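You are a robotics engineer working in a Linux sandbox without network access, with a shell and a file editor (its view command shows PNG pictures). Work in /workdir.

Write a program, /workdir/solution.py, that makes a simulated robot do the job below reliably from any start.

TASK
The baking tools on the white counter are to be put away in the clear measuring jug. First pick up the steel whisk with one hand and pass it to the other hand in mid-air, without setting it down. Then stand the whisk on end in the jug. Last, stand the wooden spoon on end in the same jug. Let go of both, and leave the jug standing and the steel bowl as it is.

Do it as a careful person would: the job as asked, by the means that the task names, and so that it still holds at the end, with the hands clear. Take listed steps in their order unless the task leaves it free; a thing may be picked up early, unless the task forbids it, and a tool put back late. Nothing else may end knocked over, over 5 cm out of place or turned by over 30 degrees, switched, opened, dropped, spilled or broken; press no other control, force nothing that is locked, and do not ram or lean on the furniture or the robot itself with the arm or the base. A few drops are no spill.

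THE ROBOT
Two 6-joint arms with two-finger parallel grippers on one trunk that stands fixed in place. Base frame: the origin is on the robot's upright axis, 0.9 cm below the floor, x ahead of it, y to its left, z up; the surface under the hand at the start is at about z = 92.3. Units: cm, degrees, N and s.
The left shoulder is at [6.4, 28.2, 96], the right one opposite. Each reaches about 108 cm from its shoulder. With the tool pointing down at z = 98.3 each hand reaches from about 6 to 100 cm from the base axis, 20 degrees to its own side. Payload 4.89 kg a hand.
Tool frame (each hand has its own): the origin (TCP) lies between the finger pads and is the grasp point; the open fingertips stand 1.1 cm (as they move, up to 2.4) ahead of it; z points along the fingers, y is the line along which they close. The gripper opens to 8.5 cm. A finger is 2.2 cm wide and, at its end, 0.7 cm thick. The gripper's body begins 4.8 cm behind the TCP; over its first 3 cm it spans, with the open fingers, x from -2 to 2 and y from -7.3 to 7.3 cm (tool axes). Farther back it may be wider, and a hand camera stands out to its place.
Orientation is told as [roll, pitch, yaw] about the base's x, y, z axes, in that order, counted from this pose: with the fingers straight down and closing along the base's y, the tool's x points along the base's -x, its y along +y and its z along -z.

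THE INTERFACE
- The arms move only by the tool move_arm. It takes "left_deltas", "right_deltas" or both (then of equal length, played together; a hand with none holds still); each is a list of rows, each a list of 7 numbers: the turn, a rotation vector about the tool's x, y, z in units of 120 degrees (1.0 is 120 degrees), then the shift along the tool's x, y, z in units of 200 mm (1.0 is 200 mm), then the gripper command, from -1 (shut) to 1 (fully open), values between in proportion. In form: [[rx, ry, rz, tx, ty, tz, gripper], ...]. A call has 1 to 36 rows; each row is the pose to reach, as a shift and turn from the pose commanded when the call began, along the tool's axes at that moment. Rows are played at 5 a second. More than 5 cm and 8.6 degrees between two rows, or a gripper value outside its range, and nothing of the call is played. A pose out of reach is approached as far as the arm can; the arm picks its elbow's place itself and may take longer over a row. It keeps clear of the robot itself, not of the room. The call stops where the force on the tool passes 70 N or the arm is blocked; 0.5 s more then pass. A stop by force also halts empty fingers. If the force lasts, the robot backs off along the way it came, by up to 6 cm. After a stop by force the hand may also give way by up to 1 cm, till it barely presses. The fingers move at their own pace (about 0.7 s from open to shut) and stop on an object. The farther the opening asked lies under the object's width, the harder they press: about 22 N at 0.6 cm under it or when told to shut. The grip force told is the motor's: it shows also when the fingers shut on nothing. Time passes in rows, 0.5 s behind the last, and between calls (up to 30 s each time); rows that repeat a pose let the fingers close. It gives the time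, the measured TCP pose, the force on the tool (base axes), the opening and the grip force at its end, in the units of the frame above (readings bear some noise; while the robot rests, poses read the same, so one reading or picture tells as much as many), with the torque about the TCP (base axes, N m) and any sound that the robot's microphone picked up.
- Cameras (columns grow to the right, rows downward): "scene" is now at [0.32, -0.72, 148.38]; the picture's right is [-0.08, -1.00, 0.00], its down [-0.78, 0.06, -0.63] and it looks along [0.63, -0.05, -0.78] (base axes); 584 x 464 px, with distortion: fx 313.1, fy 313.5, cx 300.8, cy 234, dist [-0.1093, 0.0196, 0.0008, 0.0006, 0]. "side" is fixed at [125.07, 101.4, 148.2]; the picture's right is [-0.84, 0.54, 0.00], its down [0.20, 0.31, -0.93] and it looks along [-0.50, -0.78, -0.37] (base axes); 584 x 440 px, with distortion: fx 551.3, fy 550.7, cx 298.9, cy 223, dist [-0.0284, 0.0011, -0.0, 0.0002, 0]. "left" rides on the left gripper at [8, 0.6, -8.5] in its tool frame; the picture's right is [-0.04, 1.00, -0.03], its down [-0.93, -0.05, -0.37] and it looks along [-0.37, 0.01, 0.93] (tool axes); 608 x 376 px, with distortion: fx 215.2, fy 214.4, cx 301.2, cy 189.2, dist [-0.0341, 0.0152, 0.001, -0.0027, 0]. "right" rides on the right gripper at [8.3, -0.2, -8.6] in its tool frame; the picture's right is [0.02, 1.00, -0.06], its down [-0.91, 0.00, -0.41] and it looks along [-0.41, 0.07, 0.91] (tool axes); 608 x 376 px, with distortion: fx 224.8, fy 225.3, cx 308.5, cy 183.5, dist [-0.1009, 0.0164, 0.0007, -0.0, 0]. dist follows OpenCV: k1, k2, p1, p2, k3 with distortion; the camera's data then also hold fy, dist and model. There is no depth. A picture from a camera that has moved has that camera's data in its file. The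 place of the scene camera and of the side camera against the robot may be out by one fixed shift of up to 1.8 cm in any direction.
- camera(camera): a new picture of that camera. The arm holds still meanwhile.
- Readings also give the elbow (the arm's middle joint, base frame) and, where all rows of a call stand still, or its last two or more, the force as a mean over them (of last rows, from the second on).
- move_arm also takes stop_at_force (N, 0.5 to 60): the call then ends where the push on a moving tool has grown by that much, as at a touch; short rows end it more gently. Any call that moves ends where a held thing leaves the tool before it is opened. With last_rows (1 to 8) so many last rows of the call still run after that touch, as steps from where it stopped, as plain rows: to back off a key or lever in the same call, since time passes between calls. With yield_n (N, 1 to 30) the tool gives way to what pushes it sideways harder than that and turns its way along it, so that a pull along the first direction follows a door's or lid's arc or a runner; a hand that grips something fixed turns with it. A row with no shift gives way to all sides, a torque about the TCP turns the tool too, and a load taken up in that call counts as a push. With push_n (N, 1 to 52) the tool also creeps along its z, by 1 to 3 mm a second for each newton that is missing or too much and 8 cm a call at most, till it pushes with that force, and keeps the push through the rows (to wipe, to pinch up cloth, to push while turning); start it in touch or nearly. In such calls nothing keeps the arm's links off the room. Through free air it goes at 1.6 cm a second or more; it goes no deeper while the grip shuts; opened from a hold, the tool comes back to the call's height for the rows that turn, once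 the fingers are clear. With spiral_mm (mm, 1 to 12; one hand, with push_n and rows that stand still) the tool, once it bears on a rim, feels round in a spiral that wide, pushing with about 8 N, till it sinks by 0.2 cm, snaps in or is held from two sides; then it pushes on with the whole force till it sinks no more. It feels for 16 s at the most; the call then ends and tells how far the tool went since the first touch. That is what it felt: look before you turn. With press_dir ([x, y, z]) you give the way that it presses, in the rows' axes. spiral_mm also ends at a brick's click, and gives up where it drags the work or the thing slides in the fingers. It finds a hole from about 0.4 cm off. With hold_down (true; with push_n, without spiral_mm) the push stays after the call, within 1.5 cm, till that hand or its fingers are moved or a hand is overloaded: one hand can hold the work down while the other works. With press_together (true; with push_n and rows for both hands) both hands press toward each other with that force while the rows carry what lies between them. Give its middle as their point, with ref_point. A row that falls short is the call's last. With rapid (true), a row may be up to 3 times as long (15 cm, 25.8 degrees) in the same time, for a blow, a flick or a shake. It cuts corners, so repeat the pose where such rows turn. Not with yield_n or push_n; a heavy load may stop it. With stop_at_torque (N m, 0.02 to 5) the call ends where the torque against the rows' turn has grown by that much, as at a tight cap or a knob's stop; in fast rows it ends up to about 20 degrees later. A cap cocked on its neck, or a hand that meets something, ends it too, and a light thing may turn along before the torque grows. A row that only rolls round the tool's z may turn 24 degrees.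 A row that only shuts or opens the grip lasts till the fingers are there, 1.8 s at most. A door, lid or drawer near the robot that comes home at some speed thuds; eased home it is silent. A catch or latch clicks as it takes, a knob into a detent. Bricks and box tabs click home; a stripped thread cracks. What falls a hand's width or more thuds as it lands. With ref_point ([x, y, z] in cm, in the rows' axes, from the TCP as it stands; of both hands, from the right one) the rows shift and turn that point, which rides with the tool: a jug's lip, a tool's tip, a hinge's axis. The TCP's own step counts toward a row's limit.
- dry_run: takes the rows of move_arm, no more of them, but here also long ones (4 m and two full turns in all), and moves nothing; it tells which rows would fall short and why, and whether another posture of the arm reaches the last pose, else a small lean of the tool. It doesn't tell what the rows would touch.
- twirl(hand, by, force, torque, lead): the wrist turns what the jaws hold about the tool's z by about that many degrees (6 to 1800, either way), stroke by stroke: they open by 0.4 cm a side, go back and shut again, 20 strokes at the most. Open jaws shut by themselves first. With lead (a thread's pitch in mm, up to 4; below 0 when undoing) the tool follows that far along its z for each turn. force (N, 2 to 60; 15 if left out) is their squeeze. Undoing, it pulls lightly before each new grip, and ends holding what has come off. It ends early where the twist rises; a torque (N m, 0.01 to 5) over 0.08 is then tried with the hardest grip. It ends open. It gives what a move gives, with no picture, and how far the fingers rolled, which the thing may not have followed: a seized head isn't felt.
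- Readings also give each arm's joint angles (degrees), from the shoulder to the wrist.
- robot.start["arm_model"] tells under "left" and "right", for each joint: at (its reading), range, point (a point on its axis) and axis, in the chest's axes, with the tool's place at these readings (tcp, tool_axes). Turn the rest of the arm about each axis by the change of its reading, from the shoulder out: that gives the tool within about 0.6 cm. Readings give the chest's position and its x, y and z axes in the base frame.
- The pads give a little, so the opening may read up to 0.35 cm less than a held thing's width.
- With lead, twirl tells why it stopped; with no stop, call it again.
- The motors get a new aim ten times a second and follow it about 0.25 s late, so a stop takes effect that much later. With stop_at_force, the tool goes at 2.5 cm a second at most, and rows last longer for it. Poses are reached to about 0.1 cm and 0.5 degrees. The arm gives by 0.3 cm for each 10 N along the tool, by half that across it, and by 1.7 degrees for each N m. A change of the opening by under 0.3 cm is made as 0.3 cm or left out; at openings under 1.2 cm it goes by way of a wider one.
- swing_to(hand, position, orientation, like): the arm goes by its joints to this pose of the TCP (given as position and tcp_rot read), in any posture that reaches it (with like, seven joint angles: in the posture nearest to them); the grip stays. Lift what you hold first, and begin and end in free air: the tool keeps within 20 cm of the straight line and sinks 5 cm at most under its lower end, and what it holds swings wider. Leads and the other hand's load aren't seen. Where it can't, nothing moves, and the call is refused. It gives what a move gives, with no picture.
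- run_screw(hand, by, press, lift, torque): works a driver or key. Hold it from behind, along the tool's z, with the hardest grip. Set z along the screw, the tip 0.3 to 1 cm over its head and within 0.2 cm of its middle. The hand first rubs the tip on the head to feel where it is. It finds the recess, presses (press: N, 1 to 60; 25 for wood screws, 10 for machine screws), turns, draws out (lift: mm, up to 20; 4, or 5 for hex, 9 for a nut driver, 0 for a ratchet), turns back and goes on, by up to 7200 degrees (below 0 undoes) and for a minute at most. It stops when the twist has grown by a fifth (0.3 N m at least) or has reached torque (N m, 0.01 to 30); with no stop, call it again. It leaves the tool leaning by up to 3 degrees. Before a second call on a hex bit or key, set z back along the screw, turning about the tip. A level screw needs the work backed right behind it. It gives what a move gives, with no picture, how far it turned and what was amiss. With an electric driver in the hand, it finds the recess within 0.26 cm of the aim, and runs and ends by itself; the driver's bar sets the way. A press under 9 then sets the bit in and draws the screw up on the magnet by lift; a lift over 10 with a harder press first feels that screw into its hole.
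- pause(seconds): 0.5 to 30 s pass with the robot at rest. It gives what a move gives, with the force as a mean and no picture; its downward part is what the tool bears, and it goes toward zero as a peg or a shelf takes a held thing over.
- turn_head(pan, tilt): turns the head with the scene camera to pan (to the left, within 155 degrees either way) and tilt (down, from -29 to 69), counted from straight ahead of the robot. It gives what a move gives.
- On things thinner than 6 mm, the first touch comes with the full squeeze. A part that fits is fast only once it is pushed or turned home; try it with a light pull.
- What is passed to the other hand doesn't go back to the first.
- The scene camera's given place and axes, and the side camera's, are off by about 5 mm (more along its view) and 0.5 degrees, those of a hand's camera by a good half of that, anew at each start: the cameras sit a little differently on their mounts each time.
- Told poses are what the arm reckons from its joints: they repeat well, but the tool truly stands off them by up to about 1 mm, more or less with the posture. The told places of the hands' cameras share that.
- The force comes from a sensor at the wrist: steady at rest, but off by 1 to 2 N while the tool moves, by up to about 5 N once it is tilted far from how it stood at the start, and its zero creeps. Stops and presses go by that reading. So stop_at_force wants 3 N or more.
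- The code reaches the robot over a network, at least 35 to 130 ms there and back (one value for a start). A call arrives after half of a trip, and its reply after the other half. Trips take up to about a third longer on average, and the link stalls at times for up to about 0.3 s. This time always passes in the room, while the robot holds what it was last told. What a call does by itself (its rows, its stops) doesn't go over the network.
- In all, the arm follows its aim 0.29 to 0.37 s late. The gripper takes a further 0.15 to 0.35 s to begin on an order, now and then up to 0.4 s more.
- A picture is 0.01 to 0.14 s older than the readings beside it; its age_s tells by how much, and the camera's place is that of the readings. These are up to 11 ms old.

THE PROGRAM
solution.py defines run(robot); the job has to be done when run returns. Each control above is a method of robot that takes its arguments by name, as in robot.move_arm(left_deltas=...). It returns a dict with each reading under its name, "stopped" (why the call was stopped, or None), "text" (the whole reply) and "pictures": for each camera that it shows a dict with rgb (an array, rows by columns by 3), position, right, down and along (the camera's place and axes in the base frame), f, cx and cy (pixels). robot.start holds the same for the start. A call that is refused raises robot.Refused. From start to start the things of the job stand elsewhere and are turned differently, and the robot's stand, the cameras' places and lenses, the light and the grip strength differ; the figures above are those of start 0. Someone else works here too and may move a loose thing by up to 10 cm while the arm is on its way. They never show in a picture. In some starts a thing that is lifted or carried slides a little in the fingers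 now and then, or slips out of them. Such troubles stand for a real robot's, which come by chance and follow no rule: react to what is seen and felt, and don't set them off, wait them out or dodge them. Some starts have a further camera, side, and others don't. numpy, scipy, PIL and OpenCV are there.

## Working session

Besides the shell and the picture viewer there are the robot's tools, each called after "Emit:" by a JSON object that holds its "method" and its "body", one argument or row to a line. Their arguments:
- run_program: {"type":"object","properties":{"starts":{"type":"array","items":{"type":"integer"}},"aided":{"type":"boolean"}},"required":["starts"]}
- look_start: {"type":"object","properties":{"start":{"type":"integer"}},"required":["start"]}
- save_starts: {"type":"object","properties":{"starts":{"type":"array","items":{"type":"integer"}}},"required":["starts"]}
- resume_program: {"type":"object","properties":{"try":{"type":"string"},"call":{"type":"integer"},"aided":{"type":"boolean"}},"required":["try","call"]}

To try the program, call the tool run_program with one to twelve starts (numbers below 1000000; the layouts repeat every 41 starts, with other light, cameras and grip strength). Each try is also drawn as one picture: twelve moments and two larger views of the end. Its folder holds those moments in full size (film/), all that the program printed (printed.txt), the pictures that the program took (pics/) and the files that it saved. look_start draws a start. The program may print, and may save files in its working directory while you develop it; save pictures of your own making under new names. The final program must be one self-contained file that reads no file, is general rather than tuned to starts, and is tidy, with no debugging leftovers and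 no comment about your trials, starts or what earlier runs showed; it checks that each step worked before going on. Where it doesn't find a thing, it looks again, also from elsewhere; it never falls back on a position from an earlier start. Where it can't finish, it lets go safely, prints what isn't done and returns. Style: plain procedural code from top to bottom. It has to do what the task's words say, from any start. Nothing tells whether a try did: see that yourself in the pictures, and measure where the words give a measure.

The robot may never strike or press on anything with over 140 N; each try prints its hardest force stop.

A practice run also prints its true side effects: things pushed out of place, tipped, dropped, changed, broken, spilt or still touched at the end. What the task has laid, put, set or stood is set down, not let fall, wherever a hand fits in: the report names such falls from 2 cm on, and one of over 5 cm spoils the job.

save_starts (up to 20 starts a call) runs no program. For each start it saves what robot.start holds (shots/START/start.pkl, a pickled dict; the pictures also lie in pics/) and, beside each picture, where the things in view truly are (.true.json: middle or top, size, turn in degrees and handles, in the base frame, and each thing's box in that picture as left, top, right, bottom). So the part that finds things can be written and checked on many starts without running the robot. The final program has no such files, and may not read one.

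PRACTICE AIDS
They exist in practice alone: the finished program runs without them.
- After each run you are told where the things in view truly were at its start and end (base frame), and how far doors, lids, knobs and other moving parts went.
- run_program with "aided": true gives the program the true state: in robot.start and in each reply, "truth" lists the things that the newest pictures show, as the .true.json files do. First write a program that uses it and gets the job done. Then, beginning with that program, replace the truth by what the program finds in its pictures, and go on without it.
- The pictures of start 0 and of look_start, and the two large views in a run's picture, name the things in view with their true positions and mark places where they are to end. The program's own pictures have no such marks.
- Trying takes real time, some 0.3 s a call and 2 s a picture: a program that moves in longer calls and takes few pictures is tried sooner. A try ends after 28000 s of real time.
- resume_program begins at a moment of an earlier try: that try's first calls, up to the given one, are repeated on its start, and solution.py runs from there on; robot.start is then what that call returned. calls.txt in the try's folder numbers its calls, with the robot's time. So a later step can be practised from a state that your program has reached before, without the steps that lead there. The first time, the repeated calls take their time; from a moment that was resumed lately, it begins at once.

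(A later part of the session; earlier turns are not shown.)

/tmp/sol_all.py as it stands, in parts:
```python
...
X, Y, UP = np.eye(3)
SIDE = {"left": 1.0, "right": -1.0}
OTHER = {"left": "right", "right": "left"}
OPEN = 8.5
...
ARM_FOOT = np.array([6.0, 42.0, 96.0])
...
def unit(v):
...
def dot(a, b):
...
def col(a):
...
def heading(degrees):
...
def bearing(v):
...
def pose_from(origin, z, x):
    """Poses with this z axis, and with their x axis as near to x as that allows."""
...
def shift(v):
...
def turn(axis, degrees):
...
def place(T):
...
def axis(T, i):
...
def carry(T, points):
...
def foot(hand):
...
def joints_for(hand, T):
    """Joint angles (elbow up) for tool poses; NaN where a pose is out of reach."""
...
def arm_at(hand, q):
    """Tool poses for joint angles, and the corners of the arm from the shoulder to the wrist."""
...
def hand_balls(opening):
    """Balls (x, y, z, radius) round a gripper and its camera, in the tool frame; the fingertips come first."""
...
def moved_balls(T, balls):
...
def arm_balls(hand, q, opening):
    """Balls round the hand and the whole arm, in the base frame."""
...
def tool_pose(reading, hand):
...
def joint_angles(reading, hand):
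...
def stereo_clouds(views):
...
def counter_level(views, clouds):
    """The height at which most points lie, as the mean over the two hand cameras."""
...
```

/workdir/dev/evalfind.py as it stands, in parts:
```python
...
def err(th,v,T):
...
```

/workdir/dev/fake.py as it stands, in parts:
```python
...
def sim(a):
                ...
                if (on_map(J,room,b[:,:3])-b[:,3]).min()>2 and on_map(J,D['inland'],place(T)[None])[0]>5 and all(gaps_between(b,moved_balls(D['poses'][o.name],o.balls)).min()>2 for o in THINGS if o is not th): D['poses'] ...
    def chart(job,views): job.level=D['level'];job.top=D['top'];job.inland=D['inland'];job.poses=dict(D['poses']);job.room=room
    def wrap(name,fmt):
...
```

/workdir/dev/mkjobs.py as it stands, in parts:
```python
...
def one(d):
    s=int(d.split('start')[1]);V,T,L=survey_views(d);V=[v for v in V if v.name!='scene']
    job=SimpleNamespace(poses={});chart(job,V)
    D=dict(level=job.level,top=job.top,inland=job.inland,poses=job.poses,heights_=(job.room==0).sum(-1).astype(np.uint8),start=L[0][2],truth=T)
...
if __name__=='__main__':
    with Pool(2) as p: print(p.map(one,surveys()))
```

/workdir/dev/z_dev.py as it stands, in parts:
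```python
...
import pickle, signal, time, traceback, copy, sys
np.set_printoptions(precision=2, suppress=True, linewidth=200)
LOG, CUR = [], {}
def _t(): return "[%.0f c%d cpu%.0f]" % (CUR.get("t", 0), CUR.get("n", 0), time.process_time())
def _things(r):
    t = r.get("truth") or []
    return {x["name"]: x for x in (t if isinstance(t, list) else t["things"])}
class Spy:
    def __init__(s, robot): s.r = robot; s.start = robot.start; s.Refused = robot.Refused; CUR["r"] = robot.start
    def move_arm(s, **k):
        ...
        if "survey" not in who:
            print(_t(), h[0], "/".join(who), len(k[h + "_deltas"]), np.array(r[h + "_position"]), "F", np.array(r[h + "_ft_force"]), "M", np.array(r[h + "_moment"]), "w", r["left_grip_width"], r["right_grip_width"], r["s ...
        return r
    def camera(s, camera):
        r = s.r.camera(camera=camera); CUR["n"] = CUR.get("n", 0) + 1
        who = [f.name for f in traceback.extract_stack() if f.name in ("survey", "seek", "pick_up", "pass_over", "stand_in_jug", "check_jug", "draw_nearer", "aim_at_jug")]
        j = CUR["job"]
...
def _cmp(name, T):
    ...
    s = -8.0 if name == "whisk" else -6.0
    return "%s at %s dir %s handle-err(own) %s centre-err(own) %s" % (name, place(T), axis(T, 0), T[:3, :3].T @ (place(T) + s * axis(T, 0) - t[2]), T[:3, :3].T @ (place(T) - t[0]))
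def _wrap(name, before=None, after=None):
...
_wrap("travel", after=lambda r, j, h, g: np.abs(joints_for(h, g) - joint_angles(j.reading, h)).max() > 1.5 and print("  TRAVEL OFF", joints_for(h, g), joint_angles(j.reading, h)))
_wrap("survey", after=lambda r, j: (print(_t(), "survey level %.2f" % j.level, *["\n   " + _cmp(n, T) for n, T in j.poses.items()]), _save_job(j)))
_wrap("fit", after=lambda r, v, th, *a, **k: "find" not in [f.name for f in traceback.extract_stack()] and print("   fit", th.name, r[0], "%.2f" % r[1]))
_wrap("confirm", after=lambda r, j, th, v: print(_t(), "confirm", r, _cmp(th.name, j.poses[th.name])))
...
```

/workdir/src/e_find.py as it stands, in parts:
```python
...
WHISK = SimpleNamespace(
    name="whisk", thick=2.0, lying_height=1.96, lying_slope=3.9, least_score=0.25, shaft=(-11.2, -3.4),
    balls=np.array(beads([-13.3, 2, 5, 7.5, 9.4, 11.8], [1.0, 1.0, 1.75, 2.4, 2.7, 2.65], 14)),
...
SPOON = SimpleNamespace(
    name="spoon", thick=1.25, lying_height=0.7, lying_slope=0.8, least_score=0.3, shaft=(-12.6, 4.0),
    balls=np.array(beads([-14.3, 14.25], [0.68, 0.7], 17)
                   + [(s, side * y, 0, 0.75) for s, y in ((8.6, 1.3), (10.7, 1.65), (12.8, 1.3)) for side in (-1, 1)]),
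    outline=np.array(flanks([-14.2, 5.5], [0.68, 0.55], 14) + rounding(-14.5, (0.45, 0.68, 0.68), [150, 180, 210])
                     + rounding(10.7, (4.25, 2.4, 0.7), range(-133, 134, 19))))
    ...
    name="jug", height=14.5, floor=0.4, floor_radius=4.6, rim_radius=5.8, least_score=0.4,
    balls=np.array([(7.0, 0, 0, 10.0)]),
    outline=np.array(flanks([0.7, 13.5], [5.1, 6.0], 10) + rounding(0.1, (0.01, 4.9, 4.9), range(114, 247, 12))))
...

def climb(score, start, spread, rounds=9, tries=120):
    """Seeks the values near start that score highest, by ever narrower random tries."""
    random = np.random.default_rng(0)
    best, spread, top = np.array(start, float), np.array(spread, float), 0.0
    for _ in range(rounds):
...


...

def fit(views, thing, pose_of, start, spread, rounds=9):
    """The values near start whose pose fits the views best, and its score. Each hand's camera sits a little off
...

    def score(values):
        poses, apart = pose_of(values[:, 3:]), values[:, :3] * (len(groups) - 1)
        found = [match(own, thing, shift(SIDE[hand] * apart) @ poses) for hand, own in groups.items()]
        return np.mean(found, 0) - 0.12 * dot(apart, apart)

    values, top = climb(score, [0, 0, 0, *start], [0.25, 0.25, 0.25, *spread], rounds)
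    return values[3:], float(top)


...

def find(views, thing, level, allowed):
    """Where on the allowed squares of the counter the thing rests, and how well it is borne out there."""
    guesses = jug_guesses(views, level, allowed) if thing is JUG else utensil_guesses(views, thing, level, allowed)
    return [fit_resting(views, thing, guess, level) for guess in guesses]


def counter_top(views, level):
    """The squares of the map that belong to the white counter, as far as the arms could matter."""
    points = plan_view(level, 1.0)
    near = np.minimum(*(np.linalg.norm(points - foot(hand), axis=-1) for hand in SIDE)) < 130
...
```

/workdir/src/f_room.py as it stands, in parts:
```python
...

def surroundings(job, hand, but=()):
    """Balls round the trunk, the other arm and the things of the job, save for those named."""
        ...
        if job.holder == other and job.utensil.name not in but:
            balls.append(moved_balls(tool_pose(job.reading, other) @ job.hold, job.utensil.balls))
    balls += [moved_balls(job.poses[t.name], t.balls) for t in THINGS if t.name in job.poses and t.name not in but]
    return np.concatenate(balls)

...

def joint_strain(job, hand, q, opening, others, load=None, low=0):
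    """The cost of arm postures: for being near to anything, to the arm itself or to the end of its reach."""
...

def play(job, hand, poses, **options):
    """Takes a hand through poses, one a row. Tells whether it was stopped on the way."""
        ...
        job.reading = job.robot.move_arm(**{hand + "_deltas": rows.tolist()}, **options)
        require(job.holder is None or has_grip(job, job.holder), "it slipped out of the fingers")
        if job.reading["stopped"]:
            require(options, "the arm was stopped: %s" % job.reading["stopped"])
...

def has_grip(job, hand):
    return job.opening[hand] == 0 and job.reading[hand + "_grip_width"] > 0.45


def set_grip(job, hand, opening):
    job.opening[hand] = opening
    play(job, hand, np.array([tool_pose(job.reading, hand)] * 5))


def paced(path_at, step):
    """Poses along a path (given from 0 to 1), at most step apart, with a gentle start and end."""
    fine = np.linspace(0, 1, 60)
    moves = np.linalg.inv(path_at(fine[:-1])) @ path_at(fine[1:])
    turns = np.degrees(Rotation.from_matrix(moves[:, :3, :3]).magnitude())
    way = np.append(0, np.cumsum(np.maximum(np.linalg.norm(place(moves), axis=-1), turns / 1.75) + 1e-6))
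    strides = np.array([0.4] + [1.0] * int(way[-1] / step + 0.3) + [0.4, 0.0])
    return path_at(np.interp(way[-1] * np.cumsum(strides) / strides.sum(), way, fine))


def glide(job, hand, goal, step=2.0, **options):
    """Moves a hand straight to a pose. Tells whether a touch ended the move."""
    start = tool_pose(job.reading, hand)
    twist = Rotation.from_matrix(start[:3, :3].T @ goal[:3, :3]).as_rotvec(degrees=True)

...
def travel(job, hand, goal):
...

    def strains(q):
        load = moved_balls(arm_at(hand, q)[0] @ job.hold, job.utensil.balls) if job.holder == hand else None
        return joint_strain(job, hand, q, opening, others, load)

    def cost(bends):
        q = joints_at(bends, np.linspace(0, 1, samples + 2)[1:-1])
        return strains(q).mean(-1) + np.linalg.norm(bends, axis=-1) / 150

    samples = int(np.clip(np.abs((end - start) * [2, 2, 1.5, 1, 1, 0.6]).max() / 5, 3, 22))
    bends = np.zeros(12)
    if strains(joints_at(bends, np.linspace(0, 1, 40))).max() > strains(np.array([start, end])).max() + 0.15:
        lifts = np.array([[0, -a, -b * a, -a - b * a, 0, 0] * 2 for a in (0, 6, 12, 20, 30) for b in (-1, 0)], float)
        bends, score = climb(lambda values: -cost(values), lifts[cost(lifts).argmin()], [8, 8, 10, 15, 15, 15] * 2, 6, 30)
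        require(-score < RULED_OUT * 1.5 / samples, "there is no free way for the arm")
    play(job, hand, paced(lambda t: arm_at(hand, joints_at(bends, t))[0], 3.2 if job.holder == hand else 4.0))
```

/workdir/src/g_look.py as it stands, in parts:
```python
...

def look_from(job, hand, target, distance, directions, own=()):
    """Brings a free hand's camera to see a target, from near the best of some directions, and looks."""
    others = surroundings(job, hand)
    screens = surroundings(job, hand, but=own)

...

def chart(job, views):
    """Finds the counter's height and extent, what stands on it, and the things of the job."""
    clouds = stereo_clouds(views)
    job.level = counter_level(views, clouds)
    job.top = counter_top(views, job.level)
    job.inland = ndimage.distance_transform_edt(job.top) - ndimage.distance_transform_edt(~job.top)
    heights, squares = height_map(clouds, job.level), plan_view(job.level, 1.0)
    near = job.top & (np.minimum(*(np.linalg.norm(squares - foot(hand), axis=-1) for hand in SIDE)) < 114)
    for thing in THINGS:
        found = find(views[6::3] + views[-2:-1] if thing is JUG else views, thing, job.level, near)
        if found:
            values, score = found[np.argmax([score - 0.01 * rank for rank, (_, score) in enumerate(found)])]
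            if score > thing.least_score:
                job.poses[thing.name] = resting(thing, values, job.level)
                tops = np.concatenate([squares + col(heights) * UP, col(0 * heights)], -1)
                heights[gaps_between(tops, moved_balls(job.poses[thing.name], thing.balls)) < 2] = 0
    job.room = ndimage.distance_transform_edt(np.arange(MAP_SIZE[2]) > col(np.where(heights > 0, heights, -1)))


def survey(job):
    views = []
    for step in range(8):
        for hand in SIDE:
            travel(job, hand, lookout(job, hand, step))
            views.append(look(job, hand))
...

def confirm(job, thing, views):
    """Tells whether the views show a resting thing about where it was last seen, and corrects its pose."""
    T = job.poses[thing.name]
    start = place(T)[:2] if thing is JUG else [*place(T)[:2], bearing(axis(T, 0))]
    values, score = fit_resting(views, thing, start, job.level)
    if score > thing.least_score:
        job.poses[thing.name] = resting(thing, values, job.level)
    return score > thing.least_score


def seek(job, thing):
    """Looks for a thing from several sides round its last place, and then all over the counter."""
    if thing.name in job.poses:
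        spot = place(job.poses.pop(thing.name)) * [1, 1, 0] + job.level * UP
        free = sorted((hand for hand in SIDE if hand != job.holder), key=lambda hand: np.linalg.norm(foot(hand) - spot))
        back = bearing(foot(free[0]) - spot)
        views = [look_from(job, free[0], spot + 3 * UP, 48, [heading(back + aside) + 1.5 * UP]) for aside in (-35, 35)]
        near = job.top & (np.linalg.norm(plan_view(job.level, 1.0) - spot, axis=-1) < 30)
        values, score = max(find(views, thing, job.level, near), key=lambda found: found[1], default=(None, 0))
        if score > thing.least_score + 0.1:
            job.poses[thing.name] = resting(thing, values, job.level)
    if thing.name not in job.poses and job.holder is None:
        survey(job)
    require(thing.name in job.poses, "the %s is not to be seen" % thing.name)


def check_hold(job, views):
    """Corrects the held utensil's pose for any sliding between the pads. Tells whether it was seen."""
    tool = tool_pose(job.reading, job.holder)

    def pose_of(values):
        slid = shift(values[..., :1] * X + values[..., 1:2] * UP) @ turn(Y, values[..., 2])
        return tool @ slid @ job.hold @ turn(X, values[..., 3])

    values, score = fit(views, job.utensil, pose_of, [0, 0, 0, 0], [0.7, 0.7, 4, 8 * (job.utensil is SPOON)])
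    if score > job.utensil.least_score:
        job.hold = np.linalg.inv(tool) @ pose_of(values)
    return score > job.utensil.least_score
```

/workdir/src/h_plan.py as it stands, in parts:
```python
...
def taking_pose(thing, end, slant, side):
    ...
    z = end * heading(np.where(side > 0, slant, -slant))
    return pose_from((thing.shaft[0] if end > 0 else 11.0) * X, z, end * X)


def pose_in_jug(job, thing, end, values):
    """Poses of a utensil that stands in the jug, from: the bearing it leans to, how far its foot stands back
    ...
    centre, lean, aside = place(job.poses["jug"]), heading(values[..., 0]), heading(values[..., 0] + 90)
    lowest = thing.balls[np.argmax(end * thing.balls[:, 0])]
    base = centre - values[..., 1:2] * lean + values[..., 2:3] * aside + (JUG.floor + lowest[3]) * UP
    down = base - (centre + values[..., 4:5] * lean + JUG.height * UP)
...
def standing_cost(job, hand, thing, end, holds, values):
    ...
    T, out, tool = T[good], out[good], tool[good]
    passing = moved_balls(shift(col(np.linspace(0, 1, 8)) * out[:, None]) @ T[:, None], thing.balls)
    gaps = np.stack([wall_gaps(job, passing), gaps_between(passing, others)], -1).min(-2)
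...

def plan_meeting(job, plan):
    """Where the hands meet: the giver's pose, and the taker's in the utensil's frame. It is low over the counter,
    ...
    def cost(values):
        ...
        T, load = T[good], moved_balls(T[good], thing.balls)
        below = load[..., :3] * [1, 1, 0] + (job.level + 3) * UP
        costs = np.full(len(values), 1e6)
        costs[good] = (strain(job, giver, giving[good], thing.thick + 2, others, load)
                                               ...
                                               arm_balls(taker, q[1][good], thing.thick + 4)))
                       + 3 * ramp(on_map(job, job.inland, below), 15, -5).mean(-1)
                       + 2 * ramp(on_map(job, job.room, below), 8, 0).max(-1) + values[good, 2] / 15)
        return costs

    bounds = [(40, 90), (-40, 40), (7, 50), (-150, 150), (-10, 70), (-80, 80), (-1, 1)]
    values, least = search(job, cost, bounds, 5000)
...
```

View /tmp/a.png

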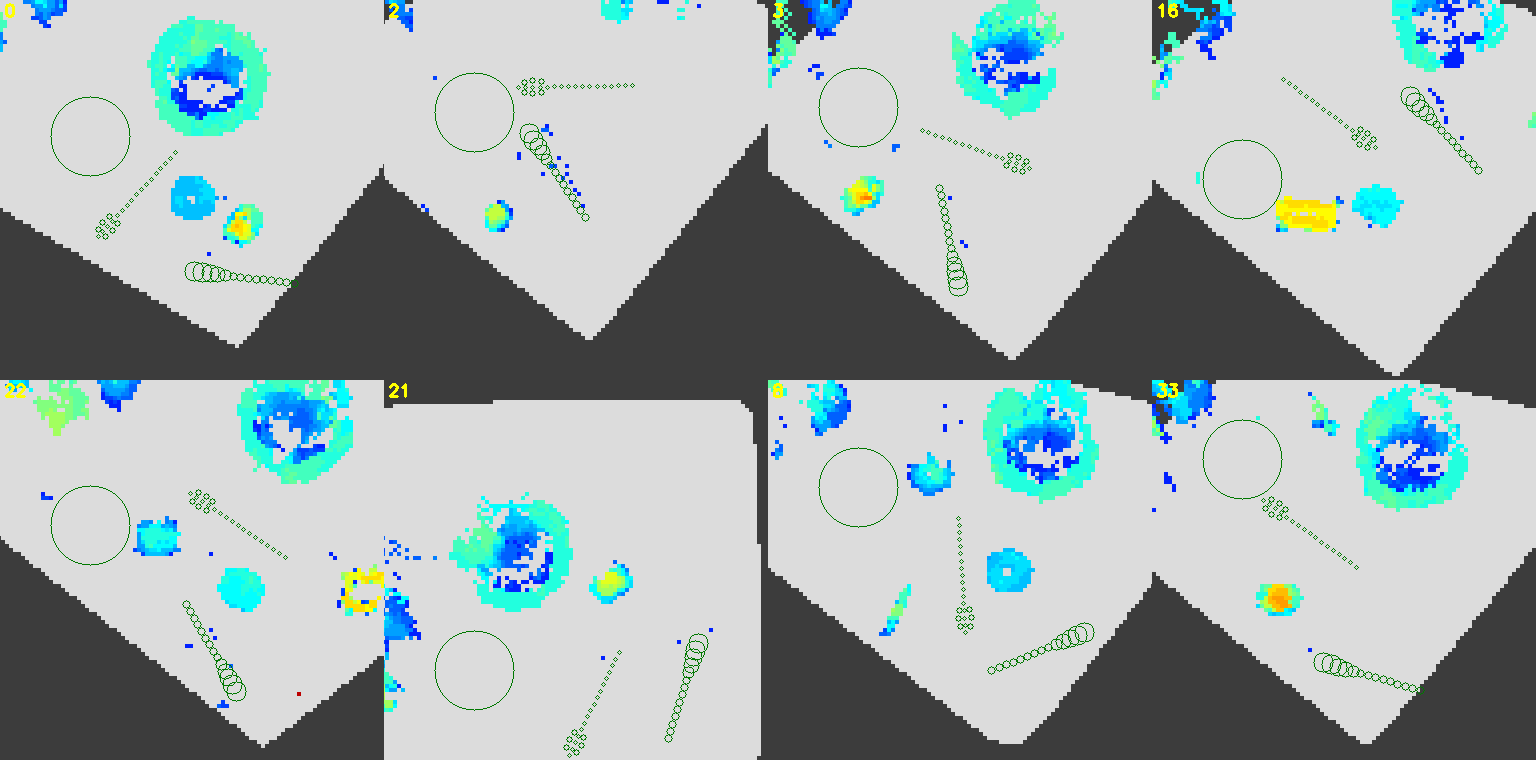

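```bash
cd /workdir && python3 - <<'E'
def sub(f,a,b):
    s=open('src/'+f).read();assert a in s,(f,a);open('src/'+f,'w').write(s.replace(a,b))
def cut(f,a,b,new):
    s=open('src/'+f).read();i=s.index(a);j=s.index(b,i+1) if b else len(s);open('src/'+f,'w').write(s[:i]+new+s[j:])
sub('e_find.py','balls=np.array([(7.0, 0, 0, 10.0)]),','balls=np.array([(4.5, 0, 0, 8.0)] + [(10.3, *6 * heading(a)[:2], 4.5) for a in range(0, 360, 45)]),')
sub('e_find.py','rounding(-14.5, (0.45, 0.68, 0.68), [150, 180, 210])','rounding(-14.5, (0.45, 0.68, 0.68), range(150, 211, 12))')
sub('e_find.py','''        poses, apart = pose_of(values[:, 3:]), values[:, :3] * (len(groups) - 1)
''','''        poses, apart, change = pose_of(values[:, 3:]), values[:, :3], (values[:, 3:] - start) / spread
''')
sub('e_find.py','return np.mean(found, 0) - 0.12 * dot(apart, apart)','return np.mean(found, 0) - 0.12 * dot(apart, apart) - 0.006 * np.abs(change).sum(-1)')
sub('e_find.py','least_score=0.25, shaft=(-11.2, -3.4),','least_score=0.3,\n    shaft=(-11.2, -3.4), balance=-3.4, end_grips={1: -11.2}, foot_back=1.2,')
sub('e_find.py','least_score=0.3, shaft=(-12.6, 4.0),','least_score=0.35,\n    shaft=(-13.0, 4.0), balance=1.0, end_grips={1: -12.6, -1: 11.0}, foot_back=2.5,')
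cut('e_find.py','def find(','def counter_top','''def find(views, thing, level, allowed):
    """The pose in which the thing rests on the allowed squares of the counter, and how well that is borne out."""
    guesses = jug_guesses(views, level, allowed) if thing is JUG else utensil_guesses(views, thing, level, allowed)
    fits = [fit_resting(views, thing, guess, level) for guess in guesses]
    return max(((resting(thing, values, level), score - 0.01 * rank) for rank, (values, score) in enumerate(fits)),
               key=lambda found: found[1], default=(None, 0))


''')
cut('g_look.py','def chart(','def survey(','''def chart(job, views):
    """Finds the counter's height and extent, the things of the job, and what else stands there."""
    clouds = stereo_clouds(views)
    job.level = counter_level(views, clouds)
    job.top = counter_top(views, job.level)
    job.inland = ndimage.distance_transform_edt(job.top) - ndimage.distance_transform_edt(~job.top)
    heights, squares = height_map(clouds, job.level), plan_view(job.level, 1.0)
    tops = np.concatenate([squares + col(heights) * UP, col(0 * heights)], -1)
    near = job.top & (np.minimum(*(np.linalg.norm(squares - foot(hand), axis=-1) for hand in SIDE)) < 116)
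    for thing in THINGS:
        if thing.name not in job.done:
            T, score = find(views[6::3] + views[-2:-1] if thing is JUG else views, thing, job.level, near)
            if score > thing.least_score:
                job.poses[thing.name] = T
                job.lost.discard(thing.name)
        if thing.name not in job.lost:
            gaps = gaps_between(tops, moved_balls(job.poses[thing.name], thing.balls))
            heights[gaps < (1.5 if thing is JUG else np.where(heights < 7, 4, 2))] = 0
    patches, _ = ndimage.label(heights, np.ones((3, 3)))
    heights[(patches == 0) | (np.bincount(patches.ravel())[patches] < 7)] = -1
    job.room = ndimage.distance_transform_edt(np.arange(MAP_SIZE[2]) > col(heights))


''')
cut('g_look.py','def confirm(',None,'''def confirm(job, thing, views):
    """Tells whether the views show a resting thing about where it was last seen, and corrects its pose."""
    T = job.poses[thing.name]
    starts = [place(T)[:2]] if thing is JUG else [(*(place(T) + s * axis(T, 0))[:2], bearing(axis(T, 0)))
                                                  for s in (0, -4, 4, -8, 8)]
    (values, score), *rivals = [fit_resting(views, thing, start, job.level) for start in starts]
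    bar = max([thing.least_score] + [s - 0.02 for v, s in rivals if np.linalg.norm(v[:2] - values[:2]) > 2.5])
    if score > bar and np.linalg.norm(values[:2] - place(T)[:2]) < 2.5:
        job.poses[thing.name] = resting(thing, values, job.level)
    else:
        job.lost.add(thing.name)
    return thing.name not in job.lost


def seek(job, thing):
    """Looks for a lost thing from several sides round its last place, and then all over the counter."""
    if thing.name in job.poses:
        spot = place(job.poses[thing.name]) * [1, 1, 0] + job.level * UP
        hand = min((hand for hand in SIDE if hand != job.holder), key=lambda hand: np.linalg.norm(foot(hand) - spot))
        near = job.top & (np.linalg.norm(plan_view(job.level, 1.0) - spot, axis=-1) < (16 if thing is JUG else 35))
        views = []
        for aside in (-35, 35, 0):
            views.append(look_from(job, hand, spot + 3 * UP, 48, [heading(bearing(foot(hand) - spot) + aside) + 1.5 * UP]))
            T, score = find(views, thing, job.level, near) if len(views) > 1 else (None, 0)
            if score > thing.least_score + 0.08:
                job.poses[thing.name] = T
                job.lost.discard(thing.name)
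                return
    if job.holder is None:
        survey(job)
    require(thing.name not in job.lost, "the %s is not to be seen" % thing.name)


def fit_anywhere(job, views, thing, pose_of, bounds, spread, tries):
    start, _ = search(job, lambda values: -match(views, thing, pose_of(values)), bounds, tries)
    return fit(views, thing, pose_of, start, spread)


def check_hold(job, views):
    """Corrects the held utensil's pose for any sliding between the pads."""
    thing, tool = job.utensil, tool_pose(job.reading, job.holder)
    along = axis(job.hold, 0)

    def pose_of(values):
        slid = turn(Y, values[..., 2]) @ shift(values[..., :1] * along + values[..., 1:2] * np.cross(along, Y))
        return tool @ slid @ job.hold @ turn(X, values[..., 3] * (thing is SPOON))

    spread = [0.6, 0.4, 3, 6]
    values, score = fit(views, thing, pose_of, np.zeros(4), spread)
    far, far_score = fit_anywhere(job, views, thing, pose_of, [(-5, 5), (-1.5, 1.5), (-35, 35), (-20, 20)], spread, 2000)
    if far_score > score + 0.07:
        values, score = far, far_score
    if score > thing.least_score:
        job.hold = np.linalg.inv(tool) @ pose_of(values)


def seen_in_jug(job, thing, views):
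    """Tells whether the views show the utensil standing in the jug, and notes how it stands."""
    best = thing.least_score
    for end in thing.end_grips:
        def pose_of(values):
            return pose_in_jug(job, thing, end, values)

        room = JUG.floor_radius + 0.8 - lowest_ball(thing, end)[3]
        bounds = [(-200, 200), (-room, room), (-room, room), (-100, 100), (2.5, 5.8)]
        values, score = fit_anywhere(job, views, thing, pose_of, bounds, [4, 0.4, 0.4, 15, 0.3], 5000)
        if score > best:
            best, job.poses[thing.name] = score, pose_of(values)
    return best > thing.least_score
''')
sub('g_look.py','def look_from(job, hand, target, distance, directions, own=()):','def look_from(job, hand, target, distance, directions):')
sub('g_look.py','screens = surroundings(job, hand, but=own)','screens = surroundings(job, hand, but=[thing.name for thing in THINGS])')
sub('f_room.py','''        require(job.holder is None or has_grip(job, job.holder), "it slipped out of the fingers")
''','''        if job.holder and not has_grip(job, job.holder):
            leave_hold(job)
            raise RuntimeError("the %s slipped out of the fingers" % job.utensil.name)
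''')
cut('f_room.py','def has_grip(','def set_grip','')
sub('f_room.py','def play(','''def has_grip(job, hand):
    return job.opening[hand] == 0 and job.reading[hand + "_grip_width"] > 0.45


def held_pose(job):
    return tool_pose(job.reading, job.holder) @ job.hold


def take_hold(job, hand, T):
    """Notes that a hand holds the utensil, which was at T before the pads drew it between them."""
    hold = np.linalg.inv(tool_pose(job.reading, hand)) @ T
    along = unit(axis(hold, 0) * [1, 0, 1])
    job.holder, job.hold = hand, pose_from(place(hold) * [1, 0, 1], np.cross(along, axis(hold, 1)), along)
    job.poses.pop(job.utensil.name, None)


def leave_hold(job):
    """Notes that the utensil is held no more, and so has to be looked for."""
    job.poses[job.utensil.name], job.holder = held_pose(job), None
    job.lost.add(job.utensil.name)


def play(''')
sub('f_room.py','moved_balls(tool_pose(job.reading, other) @ job.hold, job.utensil.balls)','moved_balls(held_pose(job), job.utensil.balls)')
sub('f_room.py','''    balls += [moved_balls(job.poses[t.name], t.balls) for t in THINGS if t.name in job.poses and t.name not in but]
''','''    for thing in THINGS:
        if thing.name in job.poses and thing.name not in but and (thing.name not in job.lost or at_jug(job, thing)):
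            balls.append(moved_balls(job.poses[thing.name], thing.balls))
''')
sub('f_room.py','def surroundings(','''def at_jug(job, thing):
    """Tells whether a thing was last known in the jug or over it."""
    if thing.name not in job.poses or "jug" not in job.poses:
        return False
    offsets = carry(job.poses[thing.name], thing.balls[:, :3]) - place(job.poses["jug"])
    return np.hypot(offsets[:, 0], offsets[:, 1]).min() < JUG.rim_radius


def surroundings(''')
cut('f_room.py','    def strains(q):',None,'''    def strains(q):
        if job.holder != hand:
            return joint_strain(job, hand, q, opening, others)
        load = moved_balls(arm_at(hand, q)[0] @ job.hold, job.utensil.balls)
        return joint_strain(job, hand, q, opening, others, load) + 0.4 * exposure(job, load)

    def cost(bends):
        return strains(joints_at(bends, times)).mean(-1) + np.linalg.norm(bends, axis=-1) / 150

    times = np.linspace(0, 1, int(np.clip(np.abs((end - start) * [2, 2, 1.5, 1, 1, 0.6]).max() / 3.5, 5, 32)))
    bends, direct = np.zeros(12), strains(joints_at(np.zeros(12), times))
    if direct.max() > direct[[0, -1]].max() + 0.15:
        lifts = np.array([[0, -a, -b * a, -a - b * a, 0, 0] * 2 for a in (0, 6, 12, 20, 30) for b in (-1, 0)], float)
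        bends, _ = climb(job.random, lambda b: -cost(b), lifts[cost(lifts).argmin()], [7, 7, 9, 14, 14, 14] * 2, 8, 30)
    ruled_out = strains(joints_at(bends, np.linspace(0, 1, 80))) > RULED_OUT
    require(ndimage.label(~ruled_out)[1] == 1, "there is no free way for the arm")
    play(job, hand, paced(lambda t: arm_at(hand, joints_at(bends, t))[0], 3.2 if job.holder == hand else 4.0))
''')
sub('f_room.py','def joint_strain(','''def exposure(job, load):
    """The cost of holding a utensil where a fall would do harm: high up, near the edge, or over other things."""
    below = load[..., :3] * [1, 1, 0] + (job.level + 3) * UP
    return (4 * ramp(on_map(job, job.inland, below), 18, -5).mean(-1) + ramp(on_map(job, job.room, below), 8, 0).mean(-1)
            + (load[..., 2].mean(-1) - job.level) / 15)


def joint_strain(''')
sub('e_find.py','''def climb(score, start, spread, rounds=9, tries=120):
    """Seeks the values near start that score highest, by ever narrower random tries."""
    random = np.random.default_rng(0)
''','''def climb(random, score, start, spread, rounds=9, tries=120):
    """Seeks the values near start that score highest, by ever narrower random tries."""
''')
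sub('e_find.py','climb(score, [0, 0, 0, *start], [0.25, 0.25, 0.25, *spread], rounds)','climb(np.random.default_rng(0), score, [0, 0, 0, *start], [0.25, 0.25, 0.25, *spread])')
sub('e_find.py','def fit(views, thing, pose_of, start, spread, rounds=9):','def fit(views, thing, pose_of, start, spread):')
# planning
sub('h_plan.py','pose_from((thing.shaft[0] if end > 0 else 11.0) * X, z, end * X)','pose_from(thing.end_grips[end] * X, z, end * X)')
sub('h_plan.py','    lowest = thing.balls[np.argmax(end * thing.balls[:, 0])]\n','    lowest = lowest_ball(thing, end)\n')
sub('h_plan.py','def pose_in_jug(','''def lowest_ball(thing, end):
    return thing.balls[np.argmax(end * thing.balls[:, 0])]


def pose_in_jug(''')
cut('h_plan.py','    passing = moved_balls(','def plan_meeting','''    passing = moved_balls(shift(col(np.linspace(0, 1, 11)) * out[:, None]) @ T[:, None], thing.balls)
    wall, beside = wall_gaps(job, passing), gaps_between(passing, others[len(TRUNK) - 1:]).min((1, 2))
    entry = wall[:, 7:, end * thing.balls[:, 0] > 9].min((1, 2))
    cost[good] += (2 * np.exp(-wall.min((1, 2)) / 0.5) + 4 * np.exp(-entry / 0.8) + 2 * np.exp(-beside / 0.7)
                   + strain(job, hand, tool, thing.thick + 3, others) + 0.3 * np.abs(values[good, 1] - thing.foot_back))
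    return cost


def plan_directly(job, hand, thing, end):
    """The best way for one hand to pick a utensil up and stand it in the jug."""
    def cost(values):
        costs = picking_cost(job, hand, thing, values[:, :4])
        good = values[costs < RULED_OUT]
        holds = np.linalg.inv(picking_pose(job, thing, good[:, :4])) @ job.poses[thing.name]
        costs[costs < RULED_OUT] += standing_cost(job, hand, thing, end, holds, good[:, 4:])
        return costs

    last = thing.shaft[end < 0]
    bounds = [sorted([last, last + 3 * end]), sorted([0, 45 * end])] + picking_bounds(thing)[2:]
    values, least = search(job, cost, bounds + STANDING_BOUNDS, 6000)
    return SimpleNamespace(cost=least, hand=hand, picking=values[:4], end=end, slant=None)


def plan_passing(job, hand, thing, end):
    """The best way for one hand to pick a utensil up and for the other to take it and stand it in the jug."""
    def standing(values):
        holds = np.linalg.inv(taking_pose(thing, end, values[:, 0], 1))
        return standing_cost(job, OTHER[hand], thing, end, holds, values[:, 1:]) + ((values[:, 0] - 42) / 40) ** 2

    def picking(values):
        giver = np.linalg.inv(job.poses[thing.name]) @ picking_pose(job, thing, values)
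        taker = moved_balls(taking_pose(thing, end, slant, 1), hand_balls(thing.thick + 4))
        apart = gaps_between(moved_balls(giver, hand_balls(thing.thick + 2)), taker)
        return (picking_cost(job, hand, thing, values) + crowding(apart - 1, 1.0)
                + ((values[:, 0] - thing.balance) / 9) ** 2)

    (slant, *_), first = search(job, standing, [(30, 65)] + STANDING_BOUNDS, 5000)
    values, second = search(job, picking, picking_bounds(thing))
    return SimpleNamespace(cost=first + second, hand=hand, picking=values, end=end, slant=slant)


def plan_for(job, thing):
    """The whisk has to be passed; once that is done, it stays with the hand that took it, if that can reach it."""
    hands = SIDE if thing is SPOON else [job.taker] if job.taker else []
    plans = [plan_directly(job, hand, thing, end) for hand in hands for end in thing.end_grips]
    if thing is SPOON or all(plan.cost >= RULED_OUT for plan in plans):
        plans += [plan_passing(job, hand, thing, end) for hand in SIDE for end in thing.end_grips]
    return min(plans, key=lambda plan: plan.cost)


''')
cut('h_plan.py','        below = load','        costs = np.full','')
cut('h_plan.py','                       + 3 * ramp(on_map','        return costs\n\n    bounds = [(40','                       + exposure(job, load))\n')
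E
cat > src/i_act.py <<'E'


# ---------------------------------------------------------------- the steps of the job

def park(job, hand):
    q = np.array([-15 - 0.6 * SIDE[hand] * job.ahead, -8, 72, 64, 90, 0])
    if np.abs(q - joint_angles(job.reading, hand)).max() > 3:
        travel(job, hand, arm_at(hand, q)[0])


def back_off(job, hand, distance, step=2.0):
    """Draws a hand straight back along its fingers, as far as the arm reaches."""
    poses = tool_pose(job.reading, hand) @ shift(-col(np.linspace(distance, 0, 9)) * UP)
    glide(job, hand, poses[np.argmin(np.isnan(joints_for(hand, poses)[:, 0]))], step)


def grip_lying(job, hand, picking):
    """Looks at the lying utensil once more from close by, feels for the counter beside it and grips it."""
    thing, wide = job.utensil, job.utensil.thick + 3
    park(job, OTHER[hand])
    job.opening[hand] = OPEN
    travel(job, hand, raised(hand, picking_pose(job, thing, picking), 12))
    require(confirm(job, thing, [look(job, hand)]), "the %s is not where it was" % thing.name)
    grip = picking_pose(job, thing, picking)
    job.opening[hand] = wide
    job.lost.add(thing.name)
    glide(job, hand, with_fingertips_at(grip, wide, job.level + 6))
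    if not glide(job, hand, with_fingertips_at(grip, wide, job.level + 0.7), stop_at_force=5):
        glide(job, hand, with_fingertips_at(grip, wide, job.level - 1.2), 0.15, stop_at_force=4)
    surface = fingertip_height(tool_pose(job.reading, hand), wide)
    require(surface < job.level + 0.7 * thing.thick, "the fingers met something above the counter")
    glide(job, hand, with_fingertips_at(grip, wide, surface + 0.35))
    set_grip(job, hand, thing.thick + 0.6)
    glide(job, hand, with_fingertips_at(grip, thing.thick, surface + 0.08))
    set_grip(job, hand, 0)
    require(abs(job.reading[hand + "_grip_width"] - thing.thick + 0.1) < 0.45, "the fingers missed the %s" % thing.name)
    job.lost.discard(thing.name)
    take_hold(job, hand, job.poses[thing.name])


def pass_over(job):
    """Passes the held utensil to the other hand, in the air."""
    thing, giver, taker = job.utensil, job.holder, OTHER[job.holder]
    giving, taking = plan_meeting(job, job.plan)
    park(job, taker)
    travel(job, giver, giving)
    job.opening[taker] = thing.thick + 4
    for _ in range(3):
        ready = held_pose(job) @ taking @ shift(-9 * UP)
        travel(job, taker, ready)
        check_hold(job, [look(job, hand) for hand in SIDE])
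        goal = held_pose(job) @ taking
        if np.linalg.norm(place(goal @ shift(-9 * UP)) - place(ready)) < 4:
            break
    giver_balls = moved_balls(tool_pose(job.reading, giver), hand_balls(thing.thick))
    require(gaps_between(moved_balls(goal, hand_balls(thing.thick + 4)), giver_balls).min() > 0,
            "there is no room for the other hand on the %s" % thing.name)
    glide(job, taker, goal @ shift(-6 * UP))
    require(not glide(job, taker, goal, stop_at_force=6), "the other hand met something on its way")
    set_grip(job, taker, 0)
    require(has_grip(job, taker), "the other hand missed the %s" % thing.name)
    take_hold(job, taker, held_pose(job))
    set_grip(job, giver, thing.thick + 2.5)
    back_off(job, giver, 9)
    if thing is WHISK:
        job.taker = taker


def aim_at_jug(job):
    """Brings the held utensil over the jug and looks at both. Gives the values for pose_in_jug and way_out."""
    thing, hand, end = job.utensil, job.holder, job.plan.end

    def cost(values):
        return standing_cost(job, hand, thing, end, job.hold, values)

    def over_jug(values):
        T = pose_in_jug(job, thing, end, values)
        return shift(way_out(job, T, end, values[5])) @ T @ np.linalg.inv(job.hold)

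    for _ in range(3):
        park(job, OTHER[hand])
        values, least = search(job, cost, STANDING_BOUNDS, 6000)
        require(least < RULED_OUT, "there is no way into the jug")
        travel(job, hand, over_jug(values))
        across = unit(axis(tool_pose(job.reading, hand), 1) * [1, 1, 0])
        views = [look_from(job, OTHER[hand], place(job.poses["jug"]) + JUG.height * UP, 38, [UP + across, UP - across]),
                 look(job, hand)]
        check_hold(job, views)
        require(confirm(job, JUG, views), "the jug is not where it was")
        if thing is SPOON:
            seen_in_jug(job, WHISK, views)
        off = np.linalg.norm(place(over_jug(values)) - job.reading[hand + "_position"])
        if off < 4 and cost(values[None])[0] < least + 4:
            glide(job, hand, over_jug(values))
            return values
    raise RuntimeError("the %s does not come to rest over the jug" % thing.name)


def stand_in_jug(job):
    """Lowers the held utensil to the jug's floor, leans it to the rim and lets go."""
    thing, hand, end = job.utensil, job.holder, job.plan.end
    values = aim_at_jug(job)
    top, T = tool_pose(job.reading, hand), pose_in_jug(job, thing, end, values)
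    bottom = T @ np.linalg.inv(job.hold)
    touched = (glide(job, hand, shift(0.1 * (place(top) - place(bottom))) @ bottom, stop_at_force=3.5)
               or glide(job, hand, shift(-3 * UP) @ bottom, 0.22, stop_at_force=3))
    short = job.reading[hand + "_position"][2] - place(bottom)[2]
    if not (touched and short < 2.5 and confirm(job, JUG, [look(job, OTHER[hand])])):
        glide(job, hand, top)
        raise RuntimeError("the %s did not come down on the jug's floor" % thing.name)
    values[4] = JUG.rim_radius - 1.1
    leaning = shift((short + 0.1) * UP) @ pose_in_jug(job, thing, end, values) @ np.linalg.inv(job.hold)
    if not np.isnan(joints_for(hand, leaning)).any():
        glide(job, hand, leaning, 0.5, stop_at_force=4)
    let_go(job)


def let_go(job):
    thing, hand = job.utensil, job.holder
    leave_hold(job)
    set_grip(job, hand, job.reading[hand + "_grip_width"] + 0.8)
    set_grip(job, hand, thing.thick + 3)
    back_off(job, hand, 9, 1.0)


def free_hands(job):
    """Opens any hand that holds nothing, and draws it back from whatever is close to it."""
    for hand in SIDE:
        if hand != job.holder:
            if job.opening[hand] == 0:
                set_grip(job, hand, min(job.reading[hand + "_grip_width"] + 3, OPEN))
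            balls = moved_balls(tool_pose(job.reading, hand), hand_balls(job.opening[hand]))
            if gaps_around(job, balls, surroundings(job, hand)).min() < 2:
                back_off(job, hand, 9)


def stands_in_jug(job, thing):
    """Looks, with both hands, whether a utensil that was let go at the jug stands in it."""
    if not at_jug(job, thing):
        return False
    spot = place(job.poses["jug"]) + 12 * UP
    hands = sorted(SIDE, key=lambda hand: np.linalg.norm(job.reading[hand + "_position"] - spot))
    views = [look_from(job, hand, spot, 36, [unit(foot(hand) - spot) + 1.3 * UP]) for hand in hands]
    if not confirm(job, JUG, views):
        seek(job, JUG)
    return seen_in_jug(job, thing, views)


def put_away(job):
    """Takes the utensil from where it now is, lying or held, into the jug."""
    if "jug" in job.lost:
        seek(job, JUG)
    if job.holder is None:
        if job.utensil.name in job.lost:
            for hand in SIDE:
                park(job, hand)
            seek(job, job.utensil)
        job.plan = plan_for(job, job.utensil)
        require(job.plan.cost < RULED_OUT, "the %s is out of reach" % job.utensil.name)
        grip_lying(job, job.plan.hand, job.plan.picking)
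        glide(job, job.holder, raised(job.holder, tool_pose(job.reading, job.holder), 8))
    if job.plan.slant and job.holder == job.plan.hand:
        pass_over(job)
    stand_in_jug(job)
E
cat > src/j_run.py <<'E'


def run(robot):
    start = robot.start
    job = SimpleNamespace(
        robot=robot, reading=start, random=np.random.default_rng(0), opening={hand: OPEN for hand in SIDE},
        sight={hand: line_of_sight(start, hand) for hand in SIDE},
        ahead=(bearing(np.add(start["left_position"], start["right_position"])) + start["head pan, tilt"][0]) / 2,
        level=min(start[hand + "_position"][2] for hand in SIDE) - 8, room=np.full(MAP_SIZE, 50.0),
        poses={}, lost={thing.name for thing in THINGS}, done=[], utensil=None, plan=None, holder=None, hold=None,
        taker=None)
    for hand in SIDE:
        T = tool_pose(job.reading, hand)
        glide(job, hand, raised(hand, T, max(ARM_FOOT[2] + 33 - place(T)[2], 1)), 4.0)
    survey(job)
    for thing in (WHISK, SPOON):
        job.utensil = thing
        for _ in range(8):
            try:
                free_hands(job)
                if stands_in_jug(job, thing):
                    job.lost.discard(thing.name)
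                    job.done.append(thing.name)
                    break
                put_away(job)
            except (RuntimeError, robot.Refused) as trouble:
                print("Trying again:", trouble)
        else:
            print("Not done:", thing.name)
            return
    for hand in SIDE:
        park(job, hand)
    print("Done.")
E
python3 - <<'E'
s=open('/workdir/dev/z_dev.py').read()
s=s.replace('LOG, CUR = [], {}','''LOG, CUR = [], {}
import builtins, re
_TR = open("trace.txt", "w")
def tr(*a):
    _TR.write(re.sub(" +", " ", " ".join(str(x) for x in a)).replace("np.float64", "").replace("[ ", "[").replace(" ]", "]") + "\\n"); _TR.flush()''')
s=s.replace('print(','tr(').replace('np.set_printoptions(precision=2','np.set_printoptions(precision=1')
s=s.replace('class Spy:','''def print(*a):
    tr(_t(), "##", *a); builtins.print("c%d" % CUR.get("n", 0), *[str(x)[:60] for x in a])
class Spy:''')
s=s.replace('''"M", np.array(r[h + "_moment"]), ''','').replace('''r["stopped"] or "", [l for l in r["text"].split("\\n") if l.split(":")[0] not in s.start and l.strip()] or ""''','''re.sub(r"stopped in |\\(\\w+ hand\\)|the force on the tool changed by as much as was asked|; the commanded.*", "", r["stopped"] or ""), [l for l in r["text"].split("\\n") if l.split(":")[0] not in s.start and l.strip() and not re.search("joints allow|mean force|stopped in", l)] or ""''')
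s=s.replace('"check_jug"','"stands_in_jug", "grip_lying"').replace('tr("CRASH", traceback.format_exc()[-900:])','tr("## CRASH", traceback.format_exc()[-900:]); builtins.print("CRASH")')
s=s.replace('''"%s at %s dir %s handle-err(own) %s centre-err(own) %s" % (name, place(T), axis(T, 0),''','''"%s at %s dir %s errH %s errC %s" % (name, place(T), axis(T, 0),''')
s=s.replace('''tr(_t(), "plan", th.name, r))''','''tr(_t(), "plan", th.name, r.hand, "end", r.end, "slant", r.slant and round(r.slant), r.picking, "cost %.1f" % r.cost))
_wrap("seen_in_jug", after=lambda r, j, th, v: tr(_t(), "in_jug", r, _cmp(th.name, j.poses[th.name])))
_wrap("find", after=lambda r, v, th, *a: tr("   find", th.name, len(v), "%.2f" % r[1], r[0] is not None and _cmp(th.name, r[0])))''')
s=s.replace(''', *["\\n   " + _cmp(n, T) for n, T in j.poses.items()]''','')
open('/workdir/dev/z_dev.py','w').write(s)
s=open('/workdir/dev/fake.py').read()
s=s.replace("job.room=room","job.room=room;job.lost=set()")
open('/workdir/dev/fake.py','w').write(s)
s=open('/workdir/dev/mkjobs.py').read()
open('/workdir/dev/mkjobs.py','w').write(s.replace("poses={})","poses={},done=[],lost={'whisk','spoon','jug'})").replace("print(p.map(one,surveys()))","print([r for r in p.map(one,surveys()) if None in r[1] or max(r[1])>1])"))
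E
OMP_NUM_THREADS=1 python3 dev/mkjobs.py; OMP_NUM_THREADS=1 timeout 250 python3 dev/fake.py 0 0 1 2 5 16 21
```

```text
[(43, [1.1, 0.4, 0.5]), (65, [1.1, 0.1, 0.3])]
0/0 rows 9 calls 2 cpu 0 worst (99, '')
FAIL (RuntimeError('there is no free way for the arm') ['survey' 'travel' 'require'])

1/0 rows 7 calls 2 cpu 0 worst (99, '')
FAIL (RuntimeError('there is no free way for the arm') ['survey' 'travel' 'require'])

2/0 rows 8 calls 2 cpu 0 worst (99, '')
FAIL (RuntimeError('there is no free way for the arm') ['survey' 'travel' 'require'])

5/0 rows 8 calls 2 cpu 0 worst (99, '')
FAIL (RuntimeError('there is no free way for the arm') ['survey' 'travel' 'require'])

16/0 rows 9 calls 2 cpu 0 worst (99, '')
FAIL (RuntimeError('there is no free way for the arm') ['survey' 'travel' 'require'])

21/0 rows 9 calls 2 cpu 0 worst (99, '')
FAIL (RuntimeError('there is no free way for the arm') ['survey' 'travel' 'require'])
```

```bash
cd /workdir && sed -i 's/level=min(start\[hand + "_position"\]\[2\] for hand in SIDE) - 8/level=ARM_FOOT[2]/' src/j_run.py && OMP_NUM_THREADS=1 timeout 250 python3 dev/fake.py 0 0 1 2 5 16 21
```

```text
0/0 rows 543 calls 72 cpu 7 worst (1.0, 1, ['set_grip', 'w']) 
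 w r e1 sl40 [-4. 8. -4. 0.] c2.6 m[69 8 17 -150 43 -24 1] c3.3 t[85.4 1.2 -0 200 3.6 0.2] c0.7 
 s l e-1 slNone [ 3. -15. -1. 1.] c6.9 t[-143.9 -1 -3.5 -74.6 4 0.6] c6 Done.

1/0 rows 602 calls 79 cpu 5 worst (0.5, 1, ['glide', 'w']) 
 w r e1 sl44 [-3. 1. 2. 0.] c2.5 m[67 -2 15 -130 41 -22 0] c2.8 t[129.6 1.2 -0.1 -107.2 3.8 0.2] c1 
 s r e-1 sl47 [ 0. 5. 1. -0.] c10.7 m[67 -4 13 -126 26 34 0] c2.4 t[191.3 -1 3.5 85.4 3.9 0.7] c9.4 Done.

2/0 rows 617 calls 79 cpu 5 worst (1.0, 17, ['glide', 'w']) 
 w r e1 sl42 [-3. 11. 5. 0.] c3.5 m[71 -6 16 -146 45 -25 1] c2.9 t[94.1 1.2 -0.2 200 3.6 0.2] c0.7 
 s r e-1 sl53 [ -7. 32. -20. 0.] c12.4 m[79 -10 14 -124 11 54 0] c2.3 t[-147.8 -1 -3.2 25.9 4 0.4] c5.6 Done.

5/0 rows 611 calls 81 cpu 6 worst (1.8, 17, ['travel', 'w']) 
 w r e1 sl41 [-3. 4. 1. 1.] c2.5 m[61 -2 13 -133 27 -38 0] c2.4 t[83.8 1.2 -0.1 175.8 3.6 0.2] c0.6 
 s r e-1 sl48 [-4. 18. -1. 1.] c6.9 m[62 -1 10 -126 11 53 1] c1.8 t[-142.2 -1 -3.5 6.2 3.7 0.5] c5.4 Done.

16/0 rows 640 calls 80 cpu 6 worst (-0.0, 17, ['set_grip', 'w']) 
 w r e1 sl38 [-3. 5. 1. 1.] c1.9 m[58 -3 19 -130 67 -8 0] c3 t[91.8 1.1 -0.1 189 3.6 0.2] c0.6 
 s r e-1 sl45 [ 2. -32. -4. -0.] c10.4 m[57 -5 19 -142 70 2 1] c4 t[-139.2 -1 -3.4 6.3 4 0.3] c5.2 Done.

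21/0 rows 85 calls 18 cpu 7 worst (99, '') 
 w r e1 sl48 [-3. -6. 20. 1.] c110.1 Trying again: the whisk is out of reach
 
 w r e1 sl40 [-3. -6. 20. 1.] c110.1 Trying again: the whisk is out of reach
 
 w r e1 sl46 [-3. -6. 20. 1.] c110.1 Trying again: the whisk is out of reach
 
 w r e1 sl49 [-3. -6. 20. 0.] c110.1 Trying again: the whisk is out of reach
 
 w r e1 sl46 [-3. -6. 20. 1.] c110.1 Trying again: the whisk is out of reach
 
 w r e1 sl40 [-3. -6. 20. 0.] c110.1 Trying again: the whisk is out of reach
 
 w r e1 sl39 [-3. -6. 20. 0.] c110.1 Trying again: the whisk is out of reach
 
 w r e1 sl40 [-3. -6. 20. 1.] c110.1 Trying again: the whisk is out of reach
Not done: whisk
```

```bash
cd /workdir && cat > dev/mk.py <<'E'
import sys;sys.path.insert(0,'/workdir/dev')
from load import *
def mkjob(n):
    D=pickle.load(open('/workdir/data/jobs/%d.pkl'%n,'rb'))
    return SimpleNamespace(level=D['level'],top=D['top'],inland=D['inland'],poses=dict(D['poses']),room=ndimage.distance_transform_edt(np.arange(64)>=col(D['heights_'])),reading=D['start'],lost=set(),holder=None,random=np.random.default_rng(0),taker=None,done=[],ahead=0)
E
python3 - <<'E'
import sys;sys.path.insert(0,'/workdir/dev')
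from mk import *
j=mkjob(21)
for v in ([-3.4,0,0,1],[-3.4,-6,20,1],[-3.4,0,10,1]):
    T=picking_pose(j,WHISK,np.array(v,float));q=joints_for('right',T);b=arm_balls('right',q,5);o=surroundings(j,'right',('left','whisk'))
    print(q,gaps_around(j,b,o,4)[15:26],gaps_between(b,TRUNK)[17:19],b[17])
j=mkjob(5);j.poses['whisk']=pose_in_jug(j,WHISK,1,np.array([84,1.9,0,0,4.6]));hold=np.linalg.inv(taking_pose(SPOON,-1,48,1))
v,c=search(j,lambda v:standing_cost(j,'left',SPOON,-1,hold,v),STANDING_BOUNDS,6000);print(v,c)
for v in (v,np.array([-60,2,0,0,3.8,1])):
  T=pose_in_jug(j,SPOON,-1,v);out=way_out(j,T,-1,v[5]);P=moved_balls(shift(col(np.linspace(0,1,11))*out)@T,SPOON.balls)
  print(wall_gaps(j,P).min(),gaps_between(P,moved_balls(j.poses['whisk'],WHISK.balls)).min(),wall_gaps(j,P)[7:,SPOON.balls[:,0]<-9].min())
E
```

```text
[  54.91   58.81   30.71   89.52   90.   -107.75] [17.99 22.49 -4.92 -1.44  0.64  0.35  0.69 -0.56  5.8  11.   16.34] [-4.92 -1.44] [  3.4 -22.4 104.8   6. ]
[  51.19   45.38   61.57  123.67   77.52 -110.63] [17.22 21.43 -2.02  2.97  3.5   1.95  2.13  0.83  7.37 12.65 17.35] [-2.02  2.97] [  3.14 -24.17 107.94   6.  ]
[  53.97   50.24   49.46  109.18   86.81 -108.43] [17.94 22.37 -3.01  1.57  2.52  0.4   0.62 -0.68  5.87 11.16 15.94] [-3.01  1.57] [  2.85 -23.55 106.87   6.  ]
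[-155.77   -1.     -3.35   21.75    4.      0.42] 5.258229115166811
0.5155980406964878 -0.1623734740315277 2.009085259363723
1.2506150863382572 -2.8395718364389704 1.2506150863382572
```

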